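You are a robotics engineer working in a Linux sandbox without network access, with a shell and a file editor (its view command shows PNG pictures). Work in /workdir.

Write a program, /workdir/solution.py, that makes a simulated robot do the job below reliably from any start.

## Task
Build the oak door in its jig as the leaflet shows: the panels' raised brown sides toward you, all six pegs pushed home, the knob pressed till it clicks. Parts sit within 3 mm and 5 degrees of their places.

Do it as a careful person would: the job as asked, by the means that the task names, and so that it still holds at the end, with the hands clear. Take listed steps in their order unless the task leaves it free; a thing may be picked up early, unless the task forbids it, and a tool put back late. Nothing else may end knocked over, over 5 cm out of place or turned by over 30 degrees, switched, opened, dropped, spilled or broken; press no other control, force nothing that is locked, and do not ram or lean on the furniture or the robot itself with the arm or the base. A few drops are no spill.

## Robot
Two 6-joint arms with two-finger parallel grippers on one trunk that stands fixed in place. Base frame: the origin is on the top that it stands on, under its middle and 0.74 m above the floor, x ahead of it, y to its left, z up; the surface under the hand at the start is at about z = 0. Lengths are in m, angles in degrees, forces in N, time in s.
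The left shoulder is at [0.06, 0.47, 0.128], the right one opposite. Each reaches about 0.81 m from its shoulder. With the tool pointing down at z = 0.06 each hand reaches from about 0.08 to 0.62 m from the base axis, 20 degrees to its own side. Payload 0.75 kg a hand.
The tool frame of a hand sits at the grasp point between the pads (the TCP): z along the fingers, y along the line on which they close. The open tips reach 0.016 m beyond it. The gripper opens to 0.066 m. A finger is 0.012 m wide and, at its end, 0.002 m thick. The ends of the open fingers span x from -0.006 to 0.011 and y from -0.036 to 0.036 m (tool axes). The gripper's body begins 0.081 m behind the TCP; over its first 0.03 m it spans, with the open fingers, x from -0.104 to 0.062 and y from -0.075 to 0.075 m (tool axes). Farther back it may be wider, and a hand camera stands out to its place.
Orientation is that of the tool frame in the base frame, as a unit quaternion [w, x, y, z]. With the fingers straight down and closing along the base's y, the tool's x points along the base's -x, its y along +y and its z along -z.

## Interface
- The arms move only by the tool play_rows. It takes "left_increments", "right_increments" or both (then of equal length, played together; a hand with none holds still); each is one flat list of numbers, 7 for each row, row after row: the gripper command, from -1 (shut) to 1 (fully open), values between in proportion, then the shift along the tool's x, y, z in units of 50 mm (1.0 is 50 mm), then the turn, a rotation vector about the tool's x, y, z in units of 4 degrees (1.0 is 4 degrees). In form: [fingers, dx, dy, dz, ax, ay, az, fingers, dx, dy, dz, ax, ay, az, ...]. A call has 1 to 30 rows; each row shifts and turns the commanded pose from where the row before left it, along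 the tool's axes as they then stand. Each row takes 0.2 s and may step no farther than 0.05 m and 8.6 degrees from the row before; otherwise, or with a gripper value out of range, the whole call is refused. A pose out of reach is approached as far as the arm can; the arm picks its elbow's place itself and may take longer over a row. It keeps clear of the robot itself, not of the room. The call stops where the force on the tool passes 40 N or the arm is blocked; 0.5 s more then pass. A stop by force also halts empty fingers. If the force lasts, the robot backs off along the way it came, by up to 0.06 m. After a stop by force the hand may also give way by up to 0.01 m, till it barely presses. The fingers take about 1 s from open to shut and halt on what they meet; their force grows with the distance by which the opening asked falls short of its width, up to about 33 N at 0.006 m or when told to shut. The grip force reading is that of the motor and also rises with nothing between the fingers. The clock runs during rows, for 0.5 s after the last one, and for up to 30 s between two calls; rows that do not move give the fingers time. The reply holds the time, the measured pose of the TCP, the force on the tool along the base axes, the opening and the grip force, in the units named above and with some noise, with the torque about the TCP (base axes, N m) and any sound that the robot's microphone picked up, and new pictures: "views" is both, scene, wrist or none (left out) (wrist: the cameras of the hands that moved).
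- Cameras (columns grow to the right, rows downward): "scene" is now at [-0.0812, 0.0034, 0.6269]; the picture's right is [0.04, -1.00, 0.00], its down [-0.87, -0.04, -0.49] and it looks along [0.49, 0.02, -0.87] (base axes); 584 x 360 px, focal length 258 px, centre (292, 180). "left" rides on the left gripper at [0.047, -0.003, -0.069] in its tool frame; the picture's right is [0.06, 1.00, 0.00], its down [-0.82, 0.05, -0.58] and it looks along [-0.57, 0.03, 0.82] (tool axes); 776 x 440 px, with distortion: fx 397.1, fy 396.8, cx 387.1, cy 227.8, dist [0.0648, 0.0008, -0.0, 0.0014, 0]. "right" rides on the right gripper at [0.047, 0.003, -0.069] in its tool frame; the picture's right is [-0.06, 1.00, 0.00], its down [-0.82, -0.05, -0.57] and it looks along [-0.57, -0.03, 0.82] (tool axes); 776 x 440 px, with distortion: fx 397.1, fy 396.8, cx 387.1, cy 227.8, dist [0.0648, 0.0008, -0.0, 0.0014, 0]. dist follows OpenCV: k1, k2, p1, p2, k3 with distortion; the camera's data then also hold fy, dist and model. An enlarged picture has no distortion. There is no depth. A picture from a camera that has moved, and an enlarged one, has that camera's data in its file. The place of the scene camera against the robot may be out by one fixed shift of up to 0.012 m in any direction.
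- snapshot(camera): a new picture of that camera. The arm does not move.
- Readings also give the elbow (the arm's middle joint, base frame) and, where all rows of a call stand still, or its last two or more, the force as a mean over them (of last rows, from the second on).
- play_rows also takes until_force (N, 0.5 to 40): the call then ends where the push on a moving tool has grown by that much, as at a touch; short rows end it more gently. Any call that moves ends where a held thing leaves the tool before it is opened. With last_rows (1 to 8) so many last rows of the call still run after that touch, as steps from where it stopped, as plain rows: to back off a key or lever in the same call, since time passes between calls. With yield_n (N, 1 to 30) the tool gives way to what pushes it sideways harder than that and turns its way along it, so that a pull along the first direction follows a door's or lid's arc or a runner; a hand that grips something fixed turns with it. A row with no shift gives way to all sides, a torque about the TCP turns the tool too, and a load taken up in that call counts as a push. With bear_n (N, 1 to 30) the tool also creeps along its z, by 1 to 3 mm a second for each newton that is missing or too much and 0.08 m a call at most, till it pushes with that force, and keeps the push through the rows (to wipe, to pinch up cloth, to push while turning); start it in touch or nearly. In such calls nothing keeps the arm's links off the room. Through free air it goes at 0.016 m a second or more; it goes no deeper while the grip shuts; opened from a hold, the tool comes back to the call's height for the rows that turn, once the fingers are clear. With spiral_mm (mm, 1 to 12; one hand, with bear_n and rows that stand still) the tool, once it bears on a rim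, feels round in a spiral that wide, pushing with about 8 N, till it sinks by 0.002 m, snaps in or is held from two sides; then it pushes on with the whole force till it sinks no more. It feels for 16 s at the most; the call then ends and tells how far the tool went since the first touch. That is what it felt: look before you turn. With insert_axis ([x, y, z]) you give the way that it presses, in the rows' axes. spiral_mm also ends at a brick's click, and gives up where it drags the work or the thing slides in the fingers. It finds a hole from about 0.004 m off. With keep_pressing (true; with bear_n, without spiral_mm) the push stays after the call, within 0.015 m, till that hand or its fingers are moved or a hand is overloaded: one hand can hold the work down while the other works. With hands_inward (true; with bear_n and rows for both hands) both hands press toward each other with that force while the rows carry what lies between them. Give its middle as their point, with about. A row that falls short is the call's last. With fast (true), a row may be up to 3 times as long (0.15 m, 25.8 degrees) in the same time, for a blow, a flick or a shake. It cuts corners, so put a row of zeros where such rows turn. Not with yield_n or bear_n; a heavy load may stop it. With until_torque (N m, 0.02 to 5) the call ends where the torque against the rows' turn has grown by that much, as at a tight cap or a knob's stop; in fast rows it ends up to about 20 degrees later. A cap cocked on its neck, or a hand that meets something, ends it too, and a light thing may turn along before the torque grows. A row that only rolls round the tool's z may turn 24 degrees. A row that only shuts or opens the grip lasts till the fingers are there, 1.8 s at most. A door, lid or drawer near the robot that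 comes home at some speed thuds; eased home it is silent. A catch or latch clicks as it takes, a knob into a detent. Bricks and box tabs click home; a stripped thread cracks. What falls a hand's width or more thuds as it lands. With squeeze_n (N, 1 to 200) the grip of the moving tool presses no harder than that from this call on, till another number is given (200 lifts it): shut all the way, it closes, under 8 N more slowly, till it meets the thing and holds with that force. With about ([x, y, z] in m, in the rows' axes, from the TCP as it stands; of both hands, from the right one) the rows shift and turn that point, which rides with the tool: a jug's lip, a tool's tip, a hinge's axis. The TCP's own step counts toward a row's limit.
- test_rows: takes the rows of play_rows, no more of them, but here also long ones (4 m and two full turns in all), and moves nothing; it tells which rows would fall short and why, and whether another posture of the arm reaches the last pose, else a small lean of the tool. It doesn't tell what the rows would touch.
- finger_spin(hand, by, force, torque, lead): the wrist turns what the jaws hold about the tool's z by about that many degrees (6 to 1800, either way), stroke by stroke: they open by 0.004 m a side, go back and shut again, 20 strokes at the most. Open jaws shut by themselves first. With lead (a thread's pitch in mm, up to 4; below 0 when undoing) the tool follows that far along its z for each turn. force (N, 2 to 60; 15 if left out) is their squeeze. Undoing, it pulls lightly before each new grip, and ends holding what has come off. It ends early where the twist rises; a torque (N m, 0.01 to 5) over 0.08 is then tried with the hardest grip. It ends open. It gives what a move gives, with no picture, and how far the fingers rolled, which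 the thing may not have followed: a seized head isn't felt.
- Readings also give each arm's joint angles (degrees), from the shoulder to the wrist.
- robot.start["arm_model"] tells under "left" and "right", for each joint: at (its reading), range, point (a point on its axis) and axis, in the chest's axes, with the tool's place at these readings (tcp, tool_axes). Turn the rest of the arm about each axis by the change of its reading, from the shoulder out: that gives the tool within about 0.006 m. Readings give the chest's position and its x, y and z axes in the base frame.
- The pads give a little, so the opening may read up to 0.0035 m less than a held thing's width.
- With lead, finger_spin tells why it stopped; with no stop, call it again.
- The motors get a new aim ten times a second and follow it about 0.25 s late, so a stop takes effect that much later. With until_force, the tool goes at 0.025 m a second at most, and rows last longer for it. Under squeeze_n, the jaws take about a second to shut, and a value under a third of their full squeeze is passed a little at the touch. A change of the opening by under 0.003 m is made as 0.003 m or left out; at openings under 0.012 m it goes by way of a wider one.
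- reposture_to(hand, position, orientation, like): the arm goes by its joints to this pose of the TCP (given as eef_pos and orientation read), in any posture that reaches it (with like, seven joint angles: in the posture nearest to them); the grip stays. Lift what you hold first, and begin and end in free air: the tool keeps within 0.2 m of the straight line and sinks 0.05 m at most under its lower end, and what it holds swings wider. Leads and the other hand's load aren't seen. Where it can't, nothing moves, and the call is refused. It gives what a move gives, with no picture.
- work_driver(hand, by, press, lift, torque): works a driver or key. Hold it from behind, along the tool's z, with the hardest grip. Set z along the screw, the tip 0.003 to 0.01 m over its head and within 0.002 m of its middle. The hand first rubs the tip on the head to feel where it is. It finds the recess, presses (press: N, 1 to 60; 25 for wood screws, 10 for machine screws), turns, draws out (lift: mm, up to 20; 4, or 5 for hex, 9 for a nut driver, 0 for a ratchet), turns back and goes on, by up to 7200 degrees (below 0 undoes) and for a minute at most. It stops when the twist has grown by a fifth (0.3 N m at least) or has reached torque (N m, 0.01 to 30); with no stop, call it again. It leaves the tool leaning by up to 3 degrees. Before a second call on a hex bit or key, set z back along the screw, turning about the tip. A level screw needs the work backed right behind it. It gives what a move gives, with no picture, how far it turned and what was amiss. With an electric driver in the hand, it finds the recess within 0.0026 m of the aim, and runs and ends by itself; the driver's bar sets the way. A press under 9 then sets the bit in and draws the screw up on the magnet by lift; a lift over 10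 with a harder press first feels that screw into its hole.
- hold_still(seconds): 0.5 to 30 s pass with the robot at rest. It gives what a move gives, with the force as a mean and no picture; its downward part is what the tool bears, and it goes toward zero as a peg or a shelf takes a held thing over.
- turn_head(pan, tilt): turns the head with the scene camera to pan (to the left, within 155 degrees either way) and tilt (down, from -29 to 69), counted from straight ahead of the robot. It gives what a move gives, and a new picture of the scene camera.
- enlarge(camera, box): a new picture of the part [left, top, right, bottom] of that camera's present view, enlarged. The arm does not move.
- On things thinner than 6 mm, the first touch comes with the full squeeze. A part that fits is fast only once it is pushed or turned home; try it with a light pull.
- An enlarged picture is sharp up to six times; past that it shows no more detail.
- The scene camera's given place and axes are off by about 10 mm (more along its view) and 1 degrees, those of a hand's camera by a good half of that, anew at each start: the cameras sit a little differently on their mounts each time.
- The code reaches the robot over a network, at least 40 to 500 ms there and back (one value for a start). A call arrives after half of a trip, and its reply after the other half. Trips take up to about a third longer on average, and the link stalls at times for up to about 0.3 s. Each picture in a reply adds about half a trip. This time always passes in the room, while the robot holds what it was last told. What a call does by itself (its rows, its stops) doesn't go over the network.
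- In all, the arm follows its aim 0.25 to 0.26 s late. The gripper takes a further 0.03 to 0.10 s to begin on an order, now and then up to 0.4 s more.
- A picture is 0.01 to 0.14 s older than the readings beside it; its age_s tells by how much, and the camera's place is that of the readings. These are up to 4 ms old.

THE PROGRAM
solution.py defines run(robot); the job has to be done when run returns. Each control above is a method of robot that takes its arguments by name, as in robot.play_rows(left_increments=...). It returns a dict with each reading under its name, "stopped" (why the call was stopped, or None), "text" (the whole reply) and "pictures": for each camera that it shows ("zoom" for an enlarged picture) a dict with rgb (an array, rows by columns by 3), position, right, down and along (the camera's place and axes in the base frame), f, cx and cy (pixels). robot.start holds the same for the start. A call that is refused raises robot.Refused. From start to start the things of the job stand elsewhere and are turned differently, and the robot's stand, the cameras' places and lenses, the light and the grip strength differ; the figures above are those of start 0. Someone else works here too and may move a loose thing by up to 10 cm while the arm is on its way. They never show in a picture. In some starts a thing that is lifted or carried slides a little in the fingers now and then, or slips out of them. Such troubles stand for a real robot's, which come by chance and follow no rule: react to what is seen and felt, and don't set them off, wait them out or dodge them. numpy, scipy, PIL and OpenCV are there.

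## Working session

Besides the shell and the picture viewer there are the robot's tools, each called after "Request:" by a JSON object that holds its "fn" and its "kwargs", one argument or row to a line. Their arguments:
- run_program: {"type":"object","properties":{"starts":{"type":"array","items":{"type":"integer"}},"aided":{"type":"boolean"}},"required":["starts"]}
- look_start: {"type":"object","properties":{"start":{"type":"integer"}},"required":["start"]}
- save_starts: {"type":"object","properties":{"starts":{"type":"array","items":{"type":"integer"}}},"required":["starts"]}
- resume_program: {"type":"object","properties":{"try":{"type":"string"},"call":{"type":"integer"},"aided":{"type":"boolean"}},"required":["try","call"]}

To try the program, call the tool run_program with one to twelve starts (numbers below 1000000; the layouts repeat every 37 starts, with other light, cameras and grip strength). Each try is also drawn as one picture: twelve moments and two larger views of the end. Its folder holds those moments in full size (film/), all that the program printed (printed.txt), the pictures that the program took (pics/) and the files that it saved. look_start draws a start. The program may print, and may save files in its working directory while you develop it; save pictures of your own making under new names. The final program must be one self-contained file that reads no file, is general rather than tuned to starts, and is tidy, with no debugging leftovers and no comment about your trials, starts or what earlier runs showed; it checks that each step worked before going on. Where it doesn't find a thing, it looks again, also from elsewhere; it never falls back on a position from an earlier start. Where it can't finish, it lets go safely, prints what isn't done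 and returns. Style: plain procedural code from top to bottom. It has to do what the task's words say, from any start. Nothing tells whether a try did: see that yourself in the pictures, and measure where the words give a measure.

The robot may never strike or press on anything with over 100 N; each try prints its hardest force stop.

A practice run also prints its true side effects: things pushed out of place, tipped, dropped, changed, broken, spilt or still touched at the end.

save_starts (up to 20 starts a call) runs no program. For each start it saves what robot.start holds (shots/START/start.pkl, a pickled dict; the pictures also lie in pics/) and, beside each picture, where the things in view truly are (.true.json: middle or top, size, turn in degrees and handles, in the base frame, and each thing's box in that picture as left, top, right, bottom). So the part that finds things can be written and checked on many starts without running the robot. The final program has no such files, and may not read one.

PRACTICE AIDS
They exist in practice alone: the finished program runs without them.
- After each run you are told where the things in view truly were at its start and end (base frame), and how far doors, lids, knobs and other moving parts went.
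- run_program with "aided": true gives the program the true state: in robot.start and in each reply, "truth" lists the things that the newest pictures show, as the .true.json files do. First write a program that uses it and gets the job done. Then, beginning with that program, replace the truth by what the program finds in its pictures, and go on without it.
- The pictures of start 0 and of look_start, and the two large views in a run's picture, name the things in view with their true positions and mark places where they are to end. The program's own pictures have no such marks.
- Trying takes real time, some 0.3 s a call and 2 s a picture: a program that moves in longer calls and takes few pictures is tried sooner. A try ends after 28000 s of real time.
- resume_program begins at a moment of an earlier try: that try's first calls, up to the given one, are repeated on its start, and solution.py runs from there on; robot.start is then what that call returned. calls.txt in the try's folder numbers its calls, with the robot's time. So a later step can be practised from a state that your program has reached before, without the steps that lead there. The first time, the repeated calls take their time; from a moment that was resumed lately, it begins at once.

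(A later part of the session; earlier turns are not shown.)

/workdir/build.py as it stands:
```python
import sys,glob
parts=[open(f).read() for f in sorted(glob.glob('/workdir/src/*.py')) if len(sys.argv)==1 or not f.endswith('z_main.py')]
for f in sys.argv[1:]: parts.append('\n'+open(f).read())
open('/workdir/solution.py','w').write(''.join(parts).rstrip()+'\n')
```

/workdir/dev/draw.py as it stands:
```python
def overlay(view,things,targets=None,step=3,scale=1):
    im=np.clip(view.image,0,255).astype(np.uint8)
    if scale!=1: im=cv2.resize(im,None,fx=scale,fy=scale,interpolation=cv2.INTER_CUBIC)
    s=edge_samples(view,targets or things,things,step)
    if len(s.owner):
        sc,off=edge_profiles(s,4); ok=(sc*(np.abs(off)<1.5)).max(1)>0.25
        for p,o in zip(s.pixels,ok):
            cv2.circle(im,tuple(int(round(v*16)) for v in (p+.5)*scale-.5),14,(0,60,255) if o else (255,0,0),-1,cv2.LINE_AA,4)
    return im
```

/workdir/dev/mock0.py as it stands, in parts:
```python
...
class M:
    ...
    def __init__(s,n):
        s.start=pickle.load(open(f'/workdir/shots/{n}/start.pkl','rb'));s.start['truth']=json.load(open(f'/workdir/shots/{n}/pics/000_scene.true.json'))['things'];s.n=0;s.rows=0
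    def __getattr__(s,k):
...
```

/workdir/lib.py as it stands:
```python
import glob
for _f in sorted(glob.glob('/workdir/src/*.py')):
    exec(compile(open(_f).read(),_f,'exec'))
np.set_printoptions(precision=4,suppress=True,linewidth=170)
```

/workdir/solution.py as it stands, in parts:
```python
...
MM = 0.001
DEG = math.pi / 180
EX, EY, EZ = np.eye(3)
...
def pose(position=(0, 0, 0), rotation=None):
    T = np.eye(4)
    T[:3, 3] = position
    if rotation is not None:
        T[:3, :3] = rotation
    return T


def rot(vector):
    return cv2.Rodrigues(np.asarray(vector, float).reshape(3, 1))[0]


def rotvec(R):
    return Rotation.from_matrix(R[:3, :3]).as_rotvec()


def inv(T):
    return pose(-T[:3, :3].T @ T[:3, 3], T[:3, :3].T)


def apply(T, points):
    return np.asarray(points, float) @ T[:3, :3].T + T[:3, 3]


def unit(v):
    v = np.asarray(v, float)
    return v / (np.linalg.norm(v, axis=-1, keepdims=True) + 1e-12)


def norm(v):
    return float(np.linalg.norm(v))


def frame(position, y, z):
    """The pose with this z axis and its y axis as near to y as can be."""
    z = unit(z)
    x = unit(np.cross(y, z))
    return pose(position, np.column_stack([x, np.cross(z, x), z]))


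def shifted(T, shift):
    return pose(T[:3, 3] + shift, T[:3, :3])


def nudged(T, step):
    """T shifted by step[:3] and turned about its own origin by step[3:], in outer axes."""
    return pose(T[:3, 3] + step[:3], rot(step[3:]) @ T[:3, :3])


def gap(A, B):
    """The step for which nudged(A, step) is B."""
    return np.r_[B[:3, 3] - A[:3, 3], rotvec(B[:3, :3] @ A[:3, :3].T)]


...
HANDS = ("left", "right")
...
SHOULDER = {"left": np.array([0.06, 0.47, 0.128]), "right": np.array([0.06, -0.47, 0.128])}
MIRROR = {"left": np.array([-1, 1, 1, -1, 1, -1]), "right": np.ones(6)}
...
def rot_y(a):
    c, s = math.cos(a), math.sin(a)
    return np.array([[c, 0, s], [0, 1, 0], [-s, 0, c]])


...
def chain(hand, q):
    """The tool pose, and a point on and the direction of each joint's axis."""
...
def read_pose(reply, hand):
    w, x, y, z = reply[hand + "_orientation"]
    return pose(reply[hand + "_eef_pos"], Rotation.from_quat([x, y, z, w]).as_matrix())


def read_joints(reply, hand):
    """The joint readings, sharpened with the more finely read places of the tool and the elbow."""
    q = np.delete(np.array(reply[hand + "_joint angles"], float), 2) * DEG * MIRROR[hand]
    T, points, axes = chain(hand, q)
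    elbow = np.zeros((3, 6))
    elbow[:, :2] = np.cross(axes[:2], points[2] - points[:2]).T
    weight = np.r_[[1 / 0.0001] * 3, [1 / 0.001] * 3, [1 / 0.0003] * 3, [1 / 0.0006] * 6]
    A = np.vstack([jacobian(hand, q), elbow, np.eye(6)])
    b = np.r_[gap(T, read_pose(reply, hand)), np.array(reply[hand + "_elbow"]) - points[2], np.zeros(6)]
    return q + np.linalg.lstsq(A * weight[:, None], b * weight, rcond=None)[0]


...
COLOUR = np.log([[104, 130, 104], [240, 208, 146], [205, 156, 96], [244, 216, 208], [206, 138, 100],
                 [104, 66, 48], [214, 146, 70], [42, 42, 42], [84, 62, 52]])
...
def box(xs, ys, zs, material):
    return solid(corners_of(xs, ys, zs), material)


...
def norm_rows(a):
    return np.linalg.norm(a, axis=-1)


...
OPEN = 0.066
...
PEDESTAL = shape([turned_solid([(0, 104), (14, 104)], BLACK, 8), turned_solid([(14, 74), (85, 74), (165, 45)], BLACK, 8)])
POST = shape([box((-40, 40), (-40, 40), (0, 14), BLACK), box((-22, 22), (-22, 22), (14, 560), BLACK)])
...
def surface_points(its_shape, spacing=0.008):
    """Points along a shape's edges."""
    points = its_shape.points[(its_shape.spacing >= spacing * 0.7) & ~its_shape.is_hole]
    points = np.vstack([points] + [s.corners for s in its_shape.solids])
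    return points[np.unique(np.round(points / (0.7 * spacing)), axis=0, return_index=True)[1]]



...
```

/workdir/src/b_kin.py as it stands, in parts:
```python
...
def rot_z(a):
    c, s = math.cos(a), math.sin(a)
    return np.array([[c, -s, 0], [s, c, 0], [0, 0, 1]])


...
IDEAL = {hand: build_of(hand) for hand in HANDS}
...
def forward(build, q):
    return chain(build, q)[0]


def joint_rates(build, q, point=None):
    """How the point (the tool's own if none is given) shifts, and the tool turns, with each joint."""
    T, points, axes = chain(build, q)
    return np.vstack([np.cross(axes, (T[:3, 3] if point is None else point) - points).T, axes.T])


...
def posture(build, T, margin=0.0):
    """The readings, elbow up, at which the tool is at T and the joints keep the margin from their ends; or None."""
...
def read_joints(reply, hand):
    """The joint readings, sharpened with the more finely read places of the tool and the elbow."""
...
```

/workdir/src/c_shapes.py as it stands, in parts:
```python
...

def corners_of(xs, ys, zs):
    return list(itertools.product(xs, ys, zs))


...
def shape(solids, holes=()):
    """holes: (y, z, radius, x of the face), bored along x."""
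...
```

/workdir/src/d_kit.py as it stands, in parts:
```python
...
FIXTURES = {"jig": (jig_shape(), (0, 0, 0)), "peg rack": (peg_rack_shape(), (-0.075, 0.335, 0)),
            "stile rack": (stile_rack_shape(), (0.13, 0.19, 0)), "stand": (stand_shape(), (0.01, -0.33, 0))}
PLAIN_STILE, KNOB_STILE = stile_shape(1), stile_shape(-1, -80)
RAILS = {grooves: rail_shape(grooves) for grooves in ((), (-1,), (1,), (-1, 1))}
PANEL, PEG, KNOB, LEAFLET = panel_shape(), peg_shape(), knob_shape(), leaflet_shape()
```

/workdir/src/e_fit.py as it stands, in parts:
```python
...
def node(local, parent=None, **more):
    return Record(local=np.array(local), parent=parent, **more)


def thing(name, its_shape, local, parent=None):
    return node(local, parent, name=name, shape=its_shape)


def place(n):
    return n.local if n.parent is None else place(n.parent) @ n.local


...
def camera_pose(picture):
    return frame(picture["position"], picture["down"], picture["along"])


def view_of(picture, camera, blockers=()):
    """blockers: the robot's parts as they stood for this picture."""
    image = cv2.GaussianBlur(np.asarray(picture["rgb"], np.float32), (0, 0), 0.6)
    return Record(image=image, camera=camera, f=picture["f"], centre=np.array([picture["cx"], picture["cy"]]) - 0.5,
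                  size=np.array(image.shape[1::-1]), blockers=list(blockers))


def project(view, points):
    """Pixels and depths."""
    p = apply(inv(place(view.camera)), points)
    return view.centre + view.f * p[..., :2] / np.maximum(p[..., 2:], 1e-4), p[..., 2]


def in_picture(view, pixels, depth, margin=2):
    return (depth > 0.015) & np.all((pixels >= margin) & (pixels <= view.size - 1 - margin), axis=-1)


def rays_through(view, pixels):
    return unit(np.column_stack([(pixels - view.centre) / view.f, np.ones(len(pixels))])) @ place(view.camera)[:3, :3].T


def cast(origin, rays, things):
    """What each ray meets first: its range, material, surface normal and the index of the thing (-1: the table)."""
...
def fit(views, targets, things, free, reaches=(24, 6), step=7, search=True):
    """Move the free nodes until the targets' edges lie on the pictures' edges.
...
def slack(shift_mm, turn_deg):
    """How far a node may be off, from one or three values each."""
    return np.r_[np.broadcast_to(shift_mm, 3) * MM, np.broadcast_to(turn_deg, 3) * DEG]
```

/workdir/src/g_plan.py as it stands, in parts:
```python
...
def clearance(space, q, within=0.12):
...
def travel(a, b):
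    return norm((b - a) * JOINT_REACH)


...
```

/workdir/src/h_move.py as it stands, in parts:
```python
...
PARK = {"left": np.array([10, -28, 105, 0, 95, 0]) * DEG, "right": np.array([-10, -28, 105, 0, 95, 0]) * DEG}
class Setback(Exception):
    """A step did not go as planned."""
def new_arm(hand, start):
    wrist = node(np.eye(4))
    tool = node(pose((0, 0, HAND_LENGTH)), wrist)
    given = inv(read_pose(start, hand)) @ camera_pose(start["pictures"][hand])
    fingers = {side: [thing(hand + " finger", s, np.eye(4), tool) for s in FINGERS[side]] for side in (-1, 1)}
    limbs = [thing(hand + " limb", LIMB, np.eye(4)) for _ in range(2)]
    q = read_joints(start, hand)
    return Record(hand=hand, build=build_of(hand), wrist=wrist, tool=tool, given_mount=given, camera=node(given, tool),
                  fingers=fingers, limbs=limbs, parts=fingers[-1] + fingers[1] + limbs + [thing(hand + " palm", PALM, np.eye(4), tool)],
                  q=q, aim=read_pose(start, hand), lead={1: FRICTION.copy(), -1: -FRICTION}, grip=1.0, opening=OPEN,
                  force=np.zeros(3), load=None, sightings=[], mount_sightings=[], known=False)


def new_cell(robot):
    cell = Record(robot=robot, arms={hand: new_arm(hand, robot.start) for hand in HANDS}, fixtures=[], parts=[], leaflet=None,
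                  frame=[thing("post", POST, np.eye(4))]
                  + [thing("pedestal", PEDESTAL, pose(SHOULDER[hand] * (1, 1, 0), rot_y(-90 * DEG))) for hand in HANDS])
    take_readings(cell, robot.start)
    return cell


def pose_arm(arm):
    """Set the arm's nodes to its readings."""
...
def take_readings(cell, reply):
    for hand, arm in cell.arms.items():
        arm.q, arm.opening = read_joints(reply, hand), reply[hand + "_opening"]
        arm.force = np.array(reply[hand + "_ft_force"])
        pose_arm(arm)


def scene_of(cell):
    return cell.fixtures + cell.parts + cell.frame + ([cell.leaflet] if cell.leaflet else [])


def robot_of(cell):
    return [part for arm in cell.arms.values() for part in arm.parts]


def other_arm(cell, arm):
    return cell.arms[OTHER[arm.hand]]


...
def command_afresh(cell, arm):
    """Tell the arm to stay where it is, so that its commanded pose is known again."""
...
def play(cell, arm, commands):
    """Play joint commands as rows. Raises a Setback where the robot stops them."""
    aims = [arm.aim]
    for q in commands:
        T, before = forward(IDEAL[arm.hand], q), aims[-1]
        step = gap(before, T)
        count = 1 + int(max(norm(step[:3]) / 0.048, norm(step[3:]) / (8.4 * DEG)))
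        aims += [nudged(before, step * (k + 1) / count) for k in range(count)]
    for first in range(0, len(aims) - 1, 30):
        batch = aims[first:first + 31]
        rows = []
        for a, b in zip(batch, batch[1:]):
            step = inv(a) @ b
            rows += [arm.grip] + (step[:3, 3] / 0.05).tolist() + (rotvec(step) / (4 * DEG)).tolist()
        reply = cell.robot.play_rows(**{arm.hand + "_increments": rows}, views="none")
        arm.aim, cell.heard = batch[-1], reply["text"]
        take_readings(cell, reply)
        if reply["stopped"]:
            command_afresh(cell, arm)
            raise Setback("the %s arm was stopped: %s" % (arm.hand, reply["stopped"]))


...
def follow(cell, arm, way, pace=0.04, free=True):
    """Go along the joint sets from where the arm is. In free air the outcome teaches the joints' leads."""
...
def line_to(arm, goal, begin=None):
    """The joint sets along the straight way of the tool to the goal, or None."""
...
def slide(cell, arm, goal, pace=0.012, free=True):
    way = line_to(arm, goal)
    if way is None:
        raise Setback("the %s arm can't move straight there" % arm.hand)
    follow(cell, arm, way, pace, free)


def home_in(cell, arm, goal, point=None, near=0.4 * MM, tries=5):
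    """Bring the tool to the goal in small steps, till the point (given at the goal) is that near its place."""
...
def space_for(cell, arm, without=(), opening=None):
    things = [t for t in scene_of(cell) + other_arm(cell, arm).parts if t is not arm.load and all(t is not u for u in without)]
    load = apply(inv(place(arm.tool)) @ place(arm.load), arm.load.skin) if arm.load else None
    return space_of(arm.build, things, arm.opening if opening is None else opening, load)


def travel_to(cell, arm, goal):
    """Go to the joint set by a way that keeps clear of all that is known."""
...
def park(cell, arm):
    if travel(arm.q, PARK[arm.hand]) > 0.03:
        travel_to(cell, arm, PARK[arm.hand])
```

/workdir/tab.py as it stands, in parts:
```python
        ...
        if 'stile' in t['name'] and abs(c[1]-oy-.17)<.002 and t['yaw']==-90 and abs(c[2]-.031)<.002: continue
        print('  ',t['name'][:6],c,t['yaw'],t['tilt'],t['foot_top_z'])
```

```bash
cd /workdir && sed -i 's|given = inv(read_pose(start, hand)) @ camera_pose(start\["pictures"\]\[hand\])|q = read_joints(start, hand)\n    given = inv(forward(IDEAL[hand], q)) @ camera_pose(start["pictures"][hand])|' src/h_move.py && ./py - <<'E'
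s=open('src/h_move.py').read()
s=s.replace("""for _ in range(2)]
    q = read_joints(start, hand)
""","""for _ in range(2)]
""").replace("sightings=[], mount_sightings=[], known=False)","sightings=[], mount_sightings=[], known=False,\n                  errors=np.zeros(18), doubt=None)")
open('src/h_move.py','w').write(s)
import json
m=[]
for S in range(37):
    for t in json.load(open(f'shots/{S}/pics/000_scene.true.json'))['things']:
        if 'rail' in t['name'] and t['foot_top_z'][1]>0.075: m.append((S,t['foot_top_z'][1]))
print(m)
E
cat > src/i_see.py <<'E'


# ---------------------------------------------------------------- pictures, and what they tell of the arms
# An arm's errors are 18 numbers: of its base's pose, of its joints' zeros and of its camera's pose on the hand.

ERROR_SPREAD = np.r_[slack((8, 8, 3), (0.6, 0.6, 1.2)), np.array([1, 0.7, 0.4, 3, 2.5, 3.5]) * DEG, slack((5, 5, 11), 0.5)]


def wrist_view(cell, arm, towards=None, zoom=1.0):
    """An undistorted picture from the hand, enlarged round a point if one is given."""
    size = np.array(cell.robot.start["pictures"][arm.hand]["rgb"].shape[1::-1])
    picture = enlarged(cell, arm.hand, place(arm.camera), size, towards, zoom)
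    q = posture(IDEAL[arm.hand], camera_pose(picture) @ inv(arm.given_mount), -1.0)
    if q is not None and travel(q, arm.q) < 0.01:
        arm.q = q
        pose_arm(arm)
    return view_of(picture, arm.camera, robot_of(cell) + cell.frame)


def head_view(cell, towards=None, zoom=1.0):
    size = np.array(cell.robot.start["pictures"]["scene"]["rgb"].shape[1::-1])
    return view_of(enlarged(cell, "scene", place(cell.head), size, towards, zoom), cell.head, robot_of(cell) + cell.frame)


def enlarged(cell, camera, T, size, towards, zoom):
    half, middle = size / zoom / 2, size / 2
    if towards is not None:
        p = apply(inv(T), towards)
        middle = np.clip(middle + cell.robot.start["pictures"][camera]["f"] * p[:2] / max(p[2], 0.01), half, size - half)
    corners = np.rint(np.r_[middle - half, middle + half]).astype(int).tolist()
    return cell.robot.enlarge(camera=camera, box=corners)["pictures"]["zoom"]


def frozen(view):
    """The view as it will stay when the robot moves on."""
    return Record(**{**vars(view), "camera": node(place(view.camera)),
                     "blockers": [thing(t.name, t.shape, place(t)) for t in view.blockers]})


def set_errors(arm, errors):
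    arm.errors = errors
    arm.build = Record(base=nudged(IDEAL[arm.hand].base, errors[:6]), offset=errors[6:12])
    arm.camera.local = arm.given_mount @ pose(errors[12:15], rot(errors[15:]))
    pose_arm(arm)


def camera_rates(arm, q):
    """The camera's pose at these readings, and how it shifts and turns with each of the arm's errors."""
    C = forward(arm.build, q) @ arm.camera.local
    rates = np.zeros((6, 18))
    rates[:, :6] = lever_map(C[:3, 3] - arm.build.base[:3, 3])
    rates[:, 6:12] = joint_rates(arm.build, q, C[:3, 3])
    rates[:3, 12:15] = rates[3:, 15:] = C[:3, :3]
    return C, rates


def lever_map(lever):
    """Takes a shift and turn at one point to those at a point that lies this far from it."""
    M = np.eye(6)
    M[:3, 3:] = np.cross(np.eye(3), lever).T
    return M


def own_to_outer(T):
    return np.kron(np.eye(2), T[:3, :3])


def learn_errors(arm):
    """Least squares over all sightings; the newest counts most, so the model is best where the arm now is."""
    for _ in range(4):
        information = np.diag(1 / ERROR_SPREAD ** 2)
        pull = -information @ arm.errors
        terms = []
        for mount, covariance in arm.mount_sightings:
            step = inv(arm.camera.local) @ mount
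            terms.append((np.eye(18)[12:], np.r_[step[:3, 3], rotvec(step)], covariance + np.diag(slack(0.3, 0.12) ** 2)))
        for s in arm.sightings:
            C, rates = camera_rates(arm, s.q)
            newest = s is arm.sightings[-1] and arm.known
            terms.append((rates, gap(C, s.camera), s.covariance + np.diag(slack(0.35, 0.09) ** 2) * (0.15 if newest else 1)))
        for rates, miss, covariance in terms:
            weight = np.linalg.inv(covariance)
            if arm.known:
                weight = weight / (1 + miss @ weight @ miss / 40)
            information = information + rates.T @ weight @ rates
            pull = pull + rates.T @ weight @ miss
        arm.doubt = np.linalg.inv(information)
        set_errors(arm, arm.errors + arm.doubt @ pull)


def anchors_of(cell):
    return cell.fixtures + [part for part in cell.parts if part.steady]


def sight_fingers(cell, arm, view):
    """Find the camera's pose on the hand from where the fingers show."""
    fingers = [arm.fingers[side][0] for side in (-1, 1)]
    hand_only = Record(**{**vars(view), "blockers": []})
    before, best = arm.camera.local, None
    for depth in (0,) if arm.mount_sightings else (0, 0.012, -0.008, 0.022):
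        arm.camera.local = before @ pose((0, 0, depth))
        fit([hand_only], fingers, fingers, [(arm.camera, slack((4, 4, 6), 0.5))], (16, 6) if arm.mount_sightings else (60, 20), 3)
        result = fit([hand_only], fingers, fingers, [(arm.camera, slack((4, 4, 6), 0.4))], (6, 4), 3)
        if best is None or result.overall > best[0].overall:
            best = result, arm.camera.local
    arm.camera.local = before
    if best[0].overall > 0.45:
        arm.mount_sightings.append((best[1], best[0].covariance))
        learn_errors(arm)
    return best[0]


def sight_fixtures(cell, arm, view):
    """Find the hand from the fixtures that the view shows, and learn the arm's errors from that."""
    anchors, things, W = anchors_of(cell), scene_of(cell), arm.wrist.local
    if arm.doubt is None:
        learn_errors(arm)
    C, rates = camera_rates(arm, arm.q)
    to_wrist = own_to_outer(W).T @ lever_map(W[:3, 3] - C[:3, 3])
    covariance = to_wrist @ rates @ arm.doubt @ rates.T @ to_wrist.T
    spread = 1.3 * np.sqrt(np.diag(covariance)) + slack(1.0, 0.3)
    reach = int(np.clip(view.f * (norm(spread[3:5]) * 1.6 + norm(spread[:2]) * 4), 8, 70))
    random, best = np.random.default_rng(2), None
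    for attempt in range(6 if reach > 30 else 1):
        start = random.multivariate_normal(np.zeros(6), covariance) * (attempt > 0)
        arm.wrist.local = W @ pose(start[:3], rot(start[3:]))
        if reach > 12:
            fit([view], anchors, things, [(arm.wrist, spread)], (reach, 20) if reach > 30 else (reach,), 9)
        result = fit([view], anchors, things, [(arm.wrist, spread + slack(1.0, 0.2))], (8, 4), 6)
        if best is None or result.overall > best[0].overall:
            best = result, arm.wrist.local
        if result.overall > 0.68:
            break
    result, found = best
    arm.wrist.local = W
    if result.overall < 0.55 or result.total < 120:
        return None
    C = found @ arm.tool.local @ arm.camera.local
    to_camera = lever_map(C[:3, 3] - found[:3, 3]) @ own_to_outer(found)
    arm.sightings = arm.sightings[:12] + arm.sightings[12:][-24:]
    arm.sightings.append(Record(q=arm.q, camera=C, covariance=to_camera @ result.covariance @ to_camera.T))
    learn_errors(arm)
    return result


def look_postures(arm, space, targets, ranges, steepest, count, room, seed=0):
    """Random joint sets at which the camera looks at one of the targets from the clear."""
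    random, found = np.random.default_rng(seed), []
    for _ in range(count * 60):
        target = targets[random.integers(len(targets))]
        along = unit(random.normal(size=3) * 0.6 - EZ)
        if along[2] > -math.cos(steepest):
            continue
        C = frame(target - along * random.uniform(*ranges), random.normal(size=3), along) @ pose(rotation=rot(EX * -8 * DEG))
        q = posture(arm.build, C @ inv(arm.camera.local), 7 * DEG)
        if q is not None and clearance(space, q) > room:
            found.append(q)
            if len(found) == count:
                break
    return found


def calibrate(cell, arm):
    """Look at the fixtures from those postures that tell most about the arm's errors. Gives the views."""
    targets = [apply(place(f), s.middle) for f in cell.fixtures if f.name != "stile rack" for s in f.shape.solids]
    space = space_for(cell, arm)
    choices = [q for q in look_postures(arm, space, targets, (0.22, 0.3), 48 * DEG, 160, 0.07) if forward(arm.build, q)[2, 3] > 0.16]
    noise, views = np.diag(1 / slack(1, 0.25) ** 2), []
    learn_errors(arm)

    def worth(q):
        rates = camera_rates(arm, q)[1]
        return np.linalg.slogdet(np.eye(6) + noise @ rates @ arm.doubt @ rates.T)[1] - 1.5 * travel(arm.q, q)

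    for _ in range(min(12, len(choices))):
        travel_to(cell, arm, choices.pop(int(np.argmax([worth(q) for q in choices]))))
        view = wrist_view(cell, arm)
        if len(arm.mount_sightings) < 3:
            sight_fingers(cell, arm, view)
        sight_fixtures(cell, arm, view)
        views.append((arm.q, view, frozen(view)))
        if len(arm.sightings) >= 6 and arm.mount_sightings:
            arm.known = True
            learn_errors(arm)
            for q, _, still in views:
                still.camera.local = forward(arm.build, q) @ arm.camera.local
            return [still for _, _, still in views]
    raise Setback("the %s hand's camera can't make out the fixtures" % arm.hand)
E
cat > src/j_survey.py <<'E'


# ---------------------------------------------------------------- finding the kit and the leaflet

def draw_back(cell, arm):
    """From the start, draw the hand up and in before it swings aside."""
    follow(cell, arm, [np.r_[arm.q[0], PARK[arm.hand][1:]], PARK[arm.hand]])
    command_afresh(cell, arm)


def values_at(view, picture, points):
    pixels, depth = project(view, points)
    at = np.clip(np.rint(pixels), 0, view.size - 1).astype(int)
    return picture[at[..., 1], at[..., 0]] * in_picture(view, pixels, depth, 0)


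def best_spot(view, picture, inside, outside, xs, ys, turns):
    """The pose on the table at which the inside points lie on high values of the picture and the others on low ones."""
    shifts = np.array(corners_of(xs, ys, [0]))
    weights = np.r_[np.full(len(inside), 1 / len(inside)), np.full(len(outside), -1 / len(outside))]
    scores = np.array([values_at(view, picture, np.vstack([inside, outside]) @ rot_z(turn).T + shifts[:, None]) @ weights
                       for turn in turns])
    turn, shift = np.unravel_index(scores.argmax(), scores.shape)
    return pose(shifts[shift], rot_z(turns[turn])), scores.max()


def table_views(cell):
    """Enlarged head pictures that together cover the table."""
    whole = Record(camera=cell.head, f=cell.robot.start["pictures"]["scene"]["f"], centre=np.zeros(2))
    size = np.array(cell.robot.start["pictures"]["scene"]["rgb"].shape[1::-1])
    rays = rays_through(whole, np.array(corners_of((-0.29, 0, 0.29), (-0.13, 0.19))) * size)
    return [head_view(cell, place(cell.head)[:3, 3] + ray, 2.9) for ray in rays]


def find_kit(cell, overview):
    cell.kit = node(pose((0.3, 0, 0)))
    cell.fixtures = [thing(name, s, pose(at), cell.kit) for name, (s, at) in FIXTURES.items()]
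    cell.jig = cell.fixtures[0]
    eye = place(cell.head)[:3, 3]
    rays = unit(apply(cell.kit.local, corners_of(np.arange(-0.13, 0.14, 0.012), np.arange(-0.48, 0.48, 0.012), [0])) - eye)
    reach, _, _, owner = cast(eye, rays, cell.fixtures)
    points = apply(inv(cell.kit.local), eye + rays * reach[:, None])
    logs = np.log(overview.image + 14)
    yellow = np.clip((logs[..., 0] + logs[..., 1]) / 2 - logs[..., 2] + 0.5 * (logs[..., 0] - logs[..., 1]), 0, None)
    yellow = np.clip(yellow - np.median(yellow), 0, 0.3)
    cell.kit.local, _ = best_spot(overview, yellow, points[owner >= 0][::2], points[owner < 0][::2],
                                  np.arange(0.15, 0.5, 0.008), np.arange(-0.3, 0.3, 0.008), np.arange(-9, 10, 3) * DEG)
    views = table_views(cell)
    free = [(cell.kit, slack((8, 8, 0), (0, 0, 1.5)))]
    fit(views, cell.fixtures, cell.fixtures, free, (30,), 8)
    result = fit(views, cell.fixtures, cell.fixtures, free + [(cell.head, slack((6, 6, 14), 0.7))], (24, 10, 4), 6)
    return result.overall > 0.4, views


def find_leaflet(cell, overview, views):
    bright = np.clip((overview.image.min(2) - np.median(overview.image.min(2))) / 60, 0, 1)
    up, along = np.meshgrid(np.linspace(0.02, 0.6, 8), np.linspace(-0.2, 0.2, 21))
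    inside = np.column_stack([-0.0965 + 0.095 * up.ravel(), along.ravel(), 0.265 * up.ravel()])
    outside = np.vstack([inside[up.ravel() < 0.2] * (1, 1, 0) - (0.03, 0, 0),
                         inside[along.ravel() > 0.16] + (0, 0.04, 0), inside[along.ravel() < -0.16] - (0, 0.04, 0)])
    T, _ = best_spot(overview, bright, inside, outside, np.arange(0.5, 0.8, 0.008), np.arange(-0.5, 0.5, 0.008),
                     np.arange(-12, 13, 3) * DEG)
    cell.leaflet = thing("leaflet", LEAFLET, T)
    return fit([overview] + views, [cell.leaflet], scene_of(cell), [(cell.leaflet, slack((8, 8, 0), (0, 0, 2)))], (20, 5))
E
cat > /tmp/t.py <<'E'
from lib import *
import pickle,json,glob,time
from types import SimpleNamespace as NS
exec(open('dev/draw.py').read());from sheet import sheet
ims=[]
for S in range(37):
    st=pickle.load(open(f'shots/{S}/start.pkl','rb'));p=st['pictures']['scene']
    rob=NS(start=st,enlarge=lambda **k:{'pictures':{'zoom':p}})
    cell=new_cell(rob);cell.head=node(camera_pose(p));ov=head_view(cell)
    table_views=lambda c:[ov]
    import lib;lib.table_views=table_views
    ok,views=find_kit(cell,ov);r=find_leaflet(cell,ov,[])
    tr=json.load(open(f'shots/{S}/pics/000_scene.true.json'))['things']
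    k=np.array([t for t in tr if t['name']=='door knob'][0]['centre'])-(0.006,0.403,0.029);lf=[t['centre'] for t in tr if 'leaf' in t['name']]
    print(S,ok,np.round(gap(pose(k),cell.kit.local)[[0,1,5]]/[MM,MM,DEG]),np.round((cell.leaflet.local[:2,3]-lf[0][:2])/MM) if lf else '',round(r.overall,2),end=' | ')
E
./py 300 /tmp/t.py
```

```text
[(4, 0.186), (11, 0.167), (17, 0.097), (17, 0.079), (20, 0.178), (26, 0.084), (26, 0.094), (27, 0.162), (28, 0.107)]
0 True [-5. 19. -0.] [-9. 23.] 0.27 | 1 True [ 8. 25.  1.] [ 9. 38.] 0.54 | 2 True [-12. -16.  -0.] [ 133. -494.] 0.05 | 3 True [11. 13. -0.] [16. 36.] 0.46 | 4 True [-12.  21.   1.] [-8. 20.] 0.57 | 5 True [16.  2.  1.] [ 9. 17.] 0.32 | 6 True [ 0.  2. -1.] [ 6. -3.] 0.87 | 7 True [-7. -5.  1.] [105. 128.] 0.17 | 8 True [-9. -6. -0.]  0.67 | 9 True [ -5. -13.   0.]  0.4 | 10 True [-7. -5.  1.] [ 122. -430.] 0.0 | 11 True [-18.   8.  -0.] [173. 254.] 0.3 | 12 True [ -8. -12.  -1.] [ -6. -12.] 0.35 | 13 True [-4. 11.  0.] [204. 324.] 0.0 | 14 True [11. 15.  2.] [18. 26.] 0.55 | 15 True [14. -7.  0.]  0.51 | 16 True [ -7. -14.   0.]  0.91 | 17 True [11. 15. -0.] [10. 19.] 0.17 | 18 True [ 4.  3. -0.] [3. 2.] 0.8 | 19 True [ 6. 12.  1.]  0.51 | 20 True [17. -3. -0.] [21. -6.] 1.0 | 21 True [-1.  6.  0.] [ 128. -569.] 0.0 | 22 True [-2.  5.  0.] [159. 232.] 0.26 | 23 True [ 7. 17. -0.] [122.  67.] 0.13 | 24 True [ 4. -5. -0.] [-8.  4.] 0.09 | 25 True [ 7. -5. -0.] [-8.  8.] 0.0 | 26 True [-9. -4.  0.] [-8. -4.] 0.45 | 27 True [ 1. -9.  0.] [106. -29.] 0.13 | 28 True [-1. -1. -0.] [113.  82.] 0.14 | 29 True [-18.   5.  -2.] [ 80. 131.] 0.46 | 30 True [ 3. -6. -1.] [ 2. -7.] 0.56 | 31 True [-2. -4.  1.] [-95.  33.] 0.3 | 32 True [-13. -16.  -0.] [135. 210.] 0.18 | 33 True [ 19. -12.  -1.] [125. 263.] 0.07 | 34 True [-7. -4.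 -0.] [121. 174.] 0.4 | 35 True [-9.  3.  0.] [-8.  8.] 0.66 | 36 True [ 7. -5. -0.] [ 11. -33.] 0.61 | 
```

```bash
cd /workdir && ./py - <<'E'
s=open('src/i_see.py').read()
s=s.replace("slack((8, 8, 3), (0.6, 0.6, 1.2))","slack((11, 11, 3), (0.6, 0.6, 1.2))")
s=s.replace("    arm.camera.local = arm.given_mount @ pose(errors[12:15], rot(errors[15:]))\n","    arm.camera.local = arm.given_mount @ pose(errors[12:15], rot(errors[15:]))\n    arm.pedestal.local[:2, 3] = arm.build.base[:2, 3]\n")
open('src/i_see.py','w').write(s)
s=open('src/h_move.py').read()
s=s.replace("errors=np.zeros(18), doubt=None)","errors=np.zeros(18), doubt=None,\n                  pedestal=thing(\"pedestal\", PEDESTAL, pose(SHOULDER[hand] * (1, 1, 0), rot_y(-90 * DEG))))")
a=s.index("    cell = Record(robot=robot");b=s.index("    take_readings(cell, robot.start)")
s=s[:a]+'''    arms = {hand: new_arm(hand, robot.start) for hand in HANDS}
    cell = Record(robot=robot, arms=arms, fixtures=[], parts=[], leaflet=None,
                  frame=[thing("post", POST, np.eye(4))] + [arm.pedestal for arm in arms.values()])
'''+s[b:]
open('src/h_move.py','w').write(s)
s=open('src/j_survey.py').read()
s+='''

def new_part(cell, kind, name, its_shape, mass, T):
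    part = thing(name, its_shape, T)
    part.kind, part.mass, part.skin, part.steady, part.done = kind, mass, surface_points(its_shape), False, False
    cell.parts.append(part)
    return part


def fill_racks(cell):
    """Suppose each racked part in its rack; all are looked for before they are taken."""
    def at(x, y, z):
        return cell.kit.local @ pose((x, y, z))
    cell.lower = new_part(cell, "stile", "plain stile", PLAIN_STILE, 0.18, at(0.1, 0.19, 0.0305))
    cell.upper = new_part(cell, "stile", "knob stile", KNOB_STILE, 0.18, at(0.16, 0.19, 0.0305))
    cell.panels = [new_part(cell, "panel", "panel %d" % (i + 1), PANEL, 0.12, at(x, -0.33, 0.0795)) for i, x in enumerate((0.01, 0.085))]
    cell.pegs = [new_part(cell, "peg", "peg %d" % (i + 1), PEG, 0.004, at(x, y, 0.0297)) for i, (x, y) in enumerate(PEG_HOMES)]
    cell.knob = new_part(cell, "knob", "knob", KNOB, 0.01, at(0.015, 0.4025, 0.0297))
    cell.rails = []


def look_round(cell, points, before, count):
    """Hand pictures of a place from the sides that show most of its points and differ most from those seen before."""
    middle, views = points.mean(0), []
    arms = sorted(cell.arms.values(), key=lambda arm: norm(arm.build.base[:3, 3] - middle))
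    for arm in arms:
        if arm.load is not None or len(views) == count:
            continue
        if norm(place(other_arm(cell, arm).tool)[:3, 3] - middle) < 0.45:
            park(cell, other_arm(cell, arm))
        choices = []
        for q in look_postures(arm, space_for(cell, arm), [middle], (0.24, 0.32), 58 * DEG, 60, 0.05):
            T = forward(arm.build, q)
            eye = (T @ arm.camera.local)[:3, 3]
            shown = cast(eye, unit(points - eye), [t for t in scene_of(cell) if t.shape not in RAILS.values()])[0]
            if T[2, 3] > 0.15:
                choices.append((q, unit(eye - middle), np.mean(shown > norm_rows(points - eye) - 0.005)))
        while choices and len(views) < count:
            seen = np.array([unit(place(v.camera)[:3, 3] - middle) for v in before + views])
            worth = [3 * shown + min(1.0, norm_rows(seen - side).min()) * 2 - 0.6 * travel(arm.q, q) for q, side, shown in choices]
            try:
                travel_to(cell, arm, choices.pop(int(np.argmax(worth)))[0])
            except Setback:
                continue
            view = wrist_view(cell, arm)
            sight_fixtures(cell, arm, view)
            views.append(frozen(view))
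    return views
'''
open('src/j_survey.py','w').write(s)
s=open('src/d_kit.py').read()
s=s.replace("PLAIN_STILE, KNOB_STILE = stile","PEG_HOMES = [(-0.075, 0.2675 + 0.045 * i) for i in range(4)] + [(0.015, 0.2675 + 0.045 * i) for i in range(2)]\nPLAIN_STILE, KNOB_STILE = stile")
open('src/d_kit.py','w').write(s)
s=open('src/j_survey.py').read()
s=s.replace("[t for t in scene_of(cell) if t.shape not in RAILS.values()]","[t for t in scene_of(cell) if all(t is not r for r in cell.rails)]")
open('src/j_survey.py','w').write(s)
E
cat > dev/util.py <<'E'
import pickle,traceback,time
def dump(name,**what):
    robot=what['cell'].robot;what['cell'].robot=None
    vs=[v for k,l in what.items() if k.endswith('views') for v in l];old=[v.image for v in vs]
    for v in vs: v.image=v.image if v.image.dtype==np.uint8 else cv2.imencode('.png',np.rint(v.image).astype(np.uint8))[1]
    pickle.dump(what,open(name+'.pkl','wb'))
    for v,o in zip(vs[::-1],old[::-1]): v.image=o
    what['cell'].robot=robot
def undump(path):
    w=pickle.load(open(path,'rb'))
    for k,l in w.items():
        if k.endswith('views'):
            for v in l:
                if v.image.dtype==np.uint8: v.image=cv2.imdecode(v.image,1).astype(np.float32)
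    return w
LOGF=[]
def log(*a):
    if not LOGF: LOGF.append(open('log.txt','a'))
    print(*[np.round(x,2) if isinstance(x,(np.ndarray,float)) else x for x in a],file=LOGF[0],flush=True)
def mm(g): return np.round(g/slack(1,1),1)
E
cat > dev/collect4.py <<'E'
def run(robot):
  try:
    cell=new_cell(robot)
    for arm in cell.arms.values(): draw_back(cell,arm)
    r=robot.turn_head(pan=0,tilt=56);cell.head=node(camera_pose(r['pictures']['scene']));truth=r['truth']
    ov=head_view(cell);ok,views=find_kit(cell,ov);lf=find_leaflet(cell,ov,views);fill_racks(cell)
    log('kit',ok,cell.kit.local[:3,3]/MM,'leaf',cell.leaflet.local[:3,3]/MM,lf.overall)
    hv=[frozen(v) for v in [ov]+views];wv=[];rv=[]
    k=np.array([t for t in truth if t['name']=='door knob'][0]['centre'])-(0.006,0.403,0.029);k[2]=0;W=cell.kit.local@inv(pose(np.round(k,2)))
    allt={tuple(t['centre']):t for t in robot.start['truth']+truth if 'rail' in t['name']}
    for arm in cell.arms.values():
        wv+=calibrate(cell,arm);log(arm.hand,len(wv),'errors',mm(arm.errors[:6]),arm.errors[6:12]/DEG,mm(arm.errors[12:]))
        log([mm(gap(camera_rates(arm,s.q)[0],s.camera)).tolist() for s in arm.sightings])
        if robot.start['time']>=0 and len(allt)>0:
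            T=place(arm.tool);rng=np.random.default_rng(0)
            for i in range(3):
                G=shifted(T,rng.normal(size=3)*0.01+(0,0,0.01));n=[]
                if line_to(arm,G) is None: continue
                slide(cell,arm,G);n.append(norm(gap(place(arm.tool),G)[:3])/MM)
                for j in range(5):
                    ok=home_in(cell,arm,G,near=0.25*MM,tries=1);n.append(norm(gap(place(arm.tool),G)[:3])/MM)
                    if ok: break
                log(' home',np.array(n),arm.lead[1]/DEG,arm.lead[-1]/DEG)
        park(cell,arm)
    for t in robot.snapshot(camera='scene')['truth']+robot.snapshot(camera='right')['truth']:
        if 'rail' in t['name']: allt[tuple(t['centre'])]=t
    spots=[]
    for c,t in allt.items():
        c=apply(W,c)
        if any(norm(c-s)<0.07 for s in spots): continue
        spots.append(c);pts=c+np.array(corners_of((-.05,0,.05),(-.05,0,.05),(0.01,)))
        v=look_round(cell,pts,hv[:1],3);rv+=v;log('spot',c,len(v))
    dump('s',cell=cell,head_views=hv,cal_views=wv,rail_views=rv,truth=list(allt.values()),W=W,alltruth=truth)
  except Exception: print(traceback.format_exc()[-500:])
E
cat > dev/mock1.py <<'E'
# kinematic mock with ray-cast pictures
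import pickle,json,sys,numpy as np,time,os
g={};exec(open('/workdir/solution.py').read(),g);globals().update(g)
class M:
    class Refused(Exception): pass
    def __init__(s,n):
        s.start=pickle.load(open(f'/workdir/shots/{n}/start.pkl','rb'));tr=s.start['truth']=json.load(open(f'/workdir/shots/{n}/pics/000_scene.true.json'))['things']
        s.c=new_cell(s);s.T={h:read_pose(s.start,h) for h in HANDS};s.op={h:OPEN for h in HANDS};s.t=0;s.calls=0
        k=np.array([t for t in tr if t['name']=='door knob'][0]['centre'])-(0.006,0.403,0.029);k[2]=0
        s.c.kit=node(pose(k));s.c.fixtures=[thing(n,sh,pose(k+at)) for n,(sh,at) in FIXTURES.items()];fill_racks(s.c);s.c.leaflet=thing('l',LEAFLET,pose(k+(0.32,-0.06,0)))
        s.H=frame((-0.074,0,0.634),(-0.83,0,-0.558),(0.558,0,-0.83))
    def reply(s,**k):
        r=dict(s.start,stopped=None,text='',**k);s.calls+=1
        for h in HANDS:
            q=posture(IDEAL[h],s.T[h],-1);T,P,_=chain(IDEAL[h],q);x,y,z,w=Rotation.from_matrix(T[:3,:3]).as_quat()
            r.update({h+'_eef_pos':T[:3,3],h+'_orientation':[w,x,y,z],h+'_joint angles':np.insert(q*MIRROR[h]/DEG,2,0),h+'_elbow':P[2],h+'_opening':s.op[h]})
        take_readings(s.c,r);return r
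    def play_rows(s,views=None,**k):
        for h in HANDS:
            if h+'_increments' in k:
                R=np.reshape(k[h+'_increments'],(-1,7));assert 0<len(R)<=30;s.t+=0.5+0.2*len(R)
                for r in R:
                    assert norm(r[1:4])<=1 and norm(r[4:])*4<=8.6
                    s.T[h]=s.T[h]@pose(r[1:4]*0.05,rot(r[4:]*4*DEG));s.op[h]=(r[0]+1)/2*OPEN
        return s.reply()
    def reposture_to(s,hand,position,orientation,like):
        s.T[hand]=read_pose({hand+'_eef_pos':position,hand+'_orientation':orientation},hand);return s.reply()
    def turn_head(s,pan,tilt): return s.reply(pictures={'scene':s.enlarge('scene',[0,0,584,360])['pictures']['zoom']})
    def snapshot(s,camera): return s.reply()
    def enlarge(s,camera,box):
        p=s.start['pictures'][camera];H,W=p['rgb'].shape[:2];z=W/(box[2]-box[0]);C=s.H if camera=='scene' else place(s.c.arms[camera].camera)
        p=dict(position=C[:3,3],right=C[:3,0],down=C[:3,1],along=C[:3,2],f=p['f']*z,cx=(W/2-box[0])*z,cy=(H/2-box[1])*z)
        v=Record(camera=node(C),f=p['f']/2,centre=np.array([p['cx'],p['cy']])/2-.5)
        px=np.array(np.meshgrid(np.arange(W//2),np.arange(H//2))).reshape(2,-1).T
        _,m,n,_=cast(C[:3,3],rays_through(v,px),scene_of(s.c)+robot_of(s.c))
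        p['rgb']=cv2.resize((np.exp(COLOUR[m])*(0.68+0.32*n[:,2:]*np.where(n[:,2:]>0,1,.5))).reshape(H//2,W//2,3),(W,H)).astype(np.uint8)
        return {'pictures':{'zoom':p}}
os.makedirs('/tmp/m',exist_ok=True);os.chdir('/tmp/m')
for n in sys.argv[1:]:
    open('log.txt','w');t=time.time();m=M(int(n));g['run'](m);print(n,m.calls,round(m.t),round(time.time()-t));print(open('log.txt').read()[-1500:])
E
python3 build.py dev/util.py dev/collect4.py && ./py 200 dev/mock1.py 4 2>&1 | tail -30
```

```text
Traceback (most recent call last):
  File "<string>", line 1319, in run
  File "<string>", line 1227, in find_kit
  File "<string>", line 1210, in table_views
TypeError: corners_of() missing 1 required positional argument: 'zs'

4 6 16 2
```

```bash
cd /workdir && sed -i 's/^def corners_of(xs, ys, zs):/def corners_of(*sides):/; s/return list(itertools.product(xs, ys, zs))/return list(itertools.product(*sides))/' src/c_shapes.py && python3 build.py dev/util.py dev/collect4.py && ./py 300 dev/mock1.py 4 2>&1 | tail -30 | cut -c1-260
```

```text
4 51 160 18
kit True [351.19 -69.83  -0.  ] leaf [ 670.8  -130.04    0.  ] 0.81
left 6 errors [ 1.9  0.5  0.1 -0.   0.  -0. ] [-0.03 -0.03  0.03 -0.   -0.01  0.01] [ 0.  0.  0.  0.  0. -0.]
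[[0.1, 0.2, -0.0, -0.0, 0.0, -0.0], [-0.1, -0.2, -0.1, 0.0, -0.0, 0.0], [0.3, 0.1, 0.2, -0.1, 0.0, 0.0], [0.1, 0.0, 0.0, -0.0, 0.0, -0.0], [-0.1, 0.0, -0.1, 0.0, -0.0, -0.0], [-0.2, 0.0, 0.1, 0.0, -0.0, 0.0]]
 home [0.68 0.41 0.53 0.29 0.46 0.24] [0.14 2.11 0.62 0.19 0.11 0.19] [-0.14 -0.15 -0.1   0.   -0.18 -0.19]
 home [0.27 0.16] [0.14 2.13 0.62 0.19 0.11 0.19] [-0.14 -0.14 -0.1   0.   -0.18 -0.19]
 home [0.36 0.22] [0.14 2.16 0.62 0.18 0.11 0.19] [-0.14 -0.13 -0.1  -0.   -0.18 -0.19]
right 12 errors [ 0.8  0.5 -0.1  0.   0.  -0. ] [-0.03  0.01 -0.02 -0.01  0.03 -0.  ] [ 0.  0.  0. -0. -0. -0.]
[[-0.3, 0.3, 0.4, -0.0, -0.1, -0.0], [0.0, 0.0, 0.0, -0.0, 0.0, -0.0], [-0.1, -0.1, 0.3, -0.0, -0.0, -0.0], [-0.1, -0.0, -0.1, 0.0, -0.0, -0.0], [-0.2, -0.1, 0.2, -0.0, -0.1, 0.0], [0.8, -0.2, -0.7, 0.1, 0.2, 0.1]]
 home [0.38 0.34 0.21] [ 0.14  2.02  0.6  -0.07  0.16  0.19] [-0.14 -0.11 -0.11 -0.17 -0.3  -0.19]
 home [0.23 0.23] [ 0.14  2.04  0.6  -0.07  0.16  0.19] [-0.14 -0.1  -0.11 -0.18 -0.3  -0.19]
 home [0.25 0.25] [ 0.14  2.06  0.6  -0.08  0.16  0.19] [-0.14 -0.1  -0.11 -0.18 -0.3  -0.19]
spot [ 0.23 -0.56  0.01] 3
spot [ 0.34 -0.39  0.09] 3
spot [ 0.48 -0.16  0.01] 3
```

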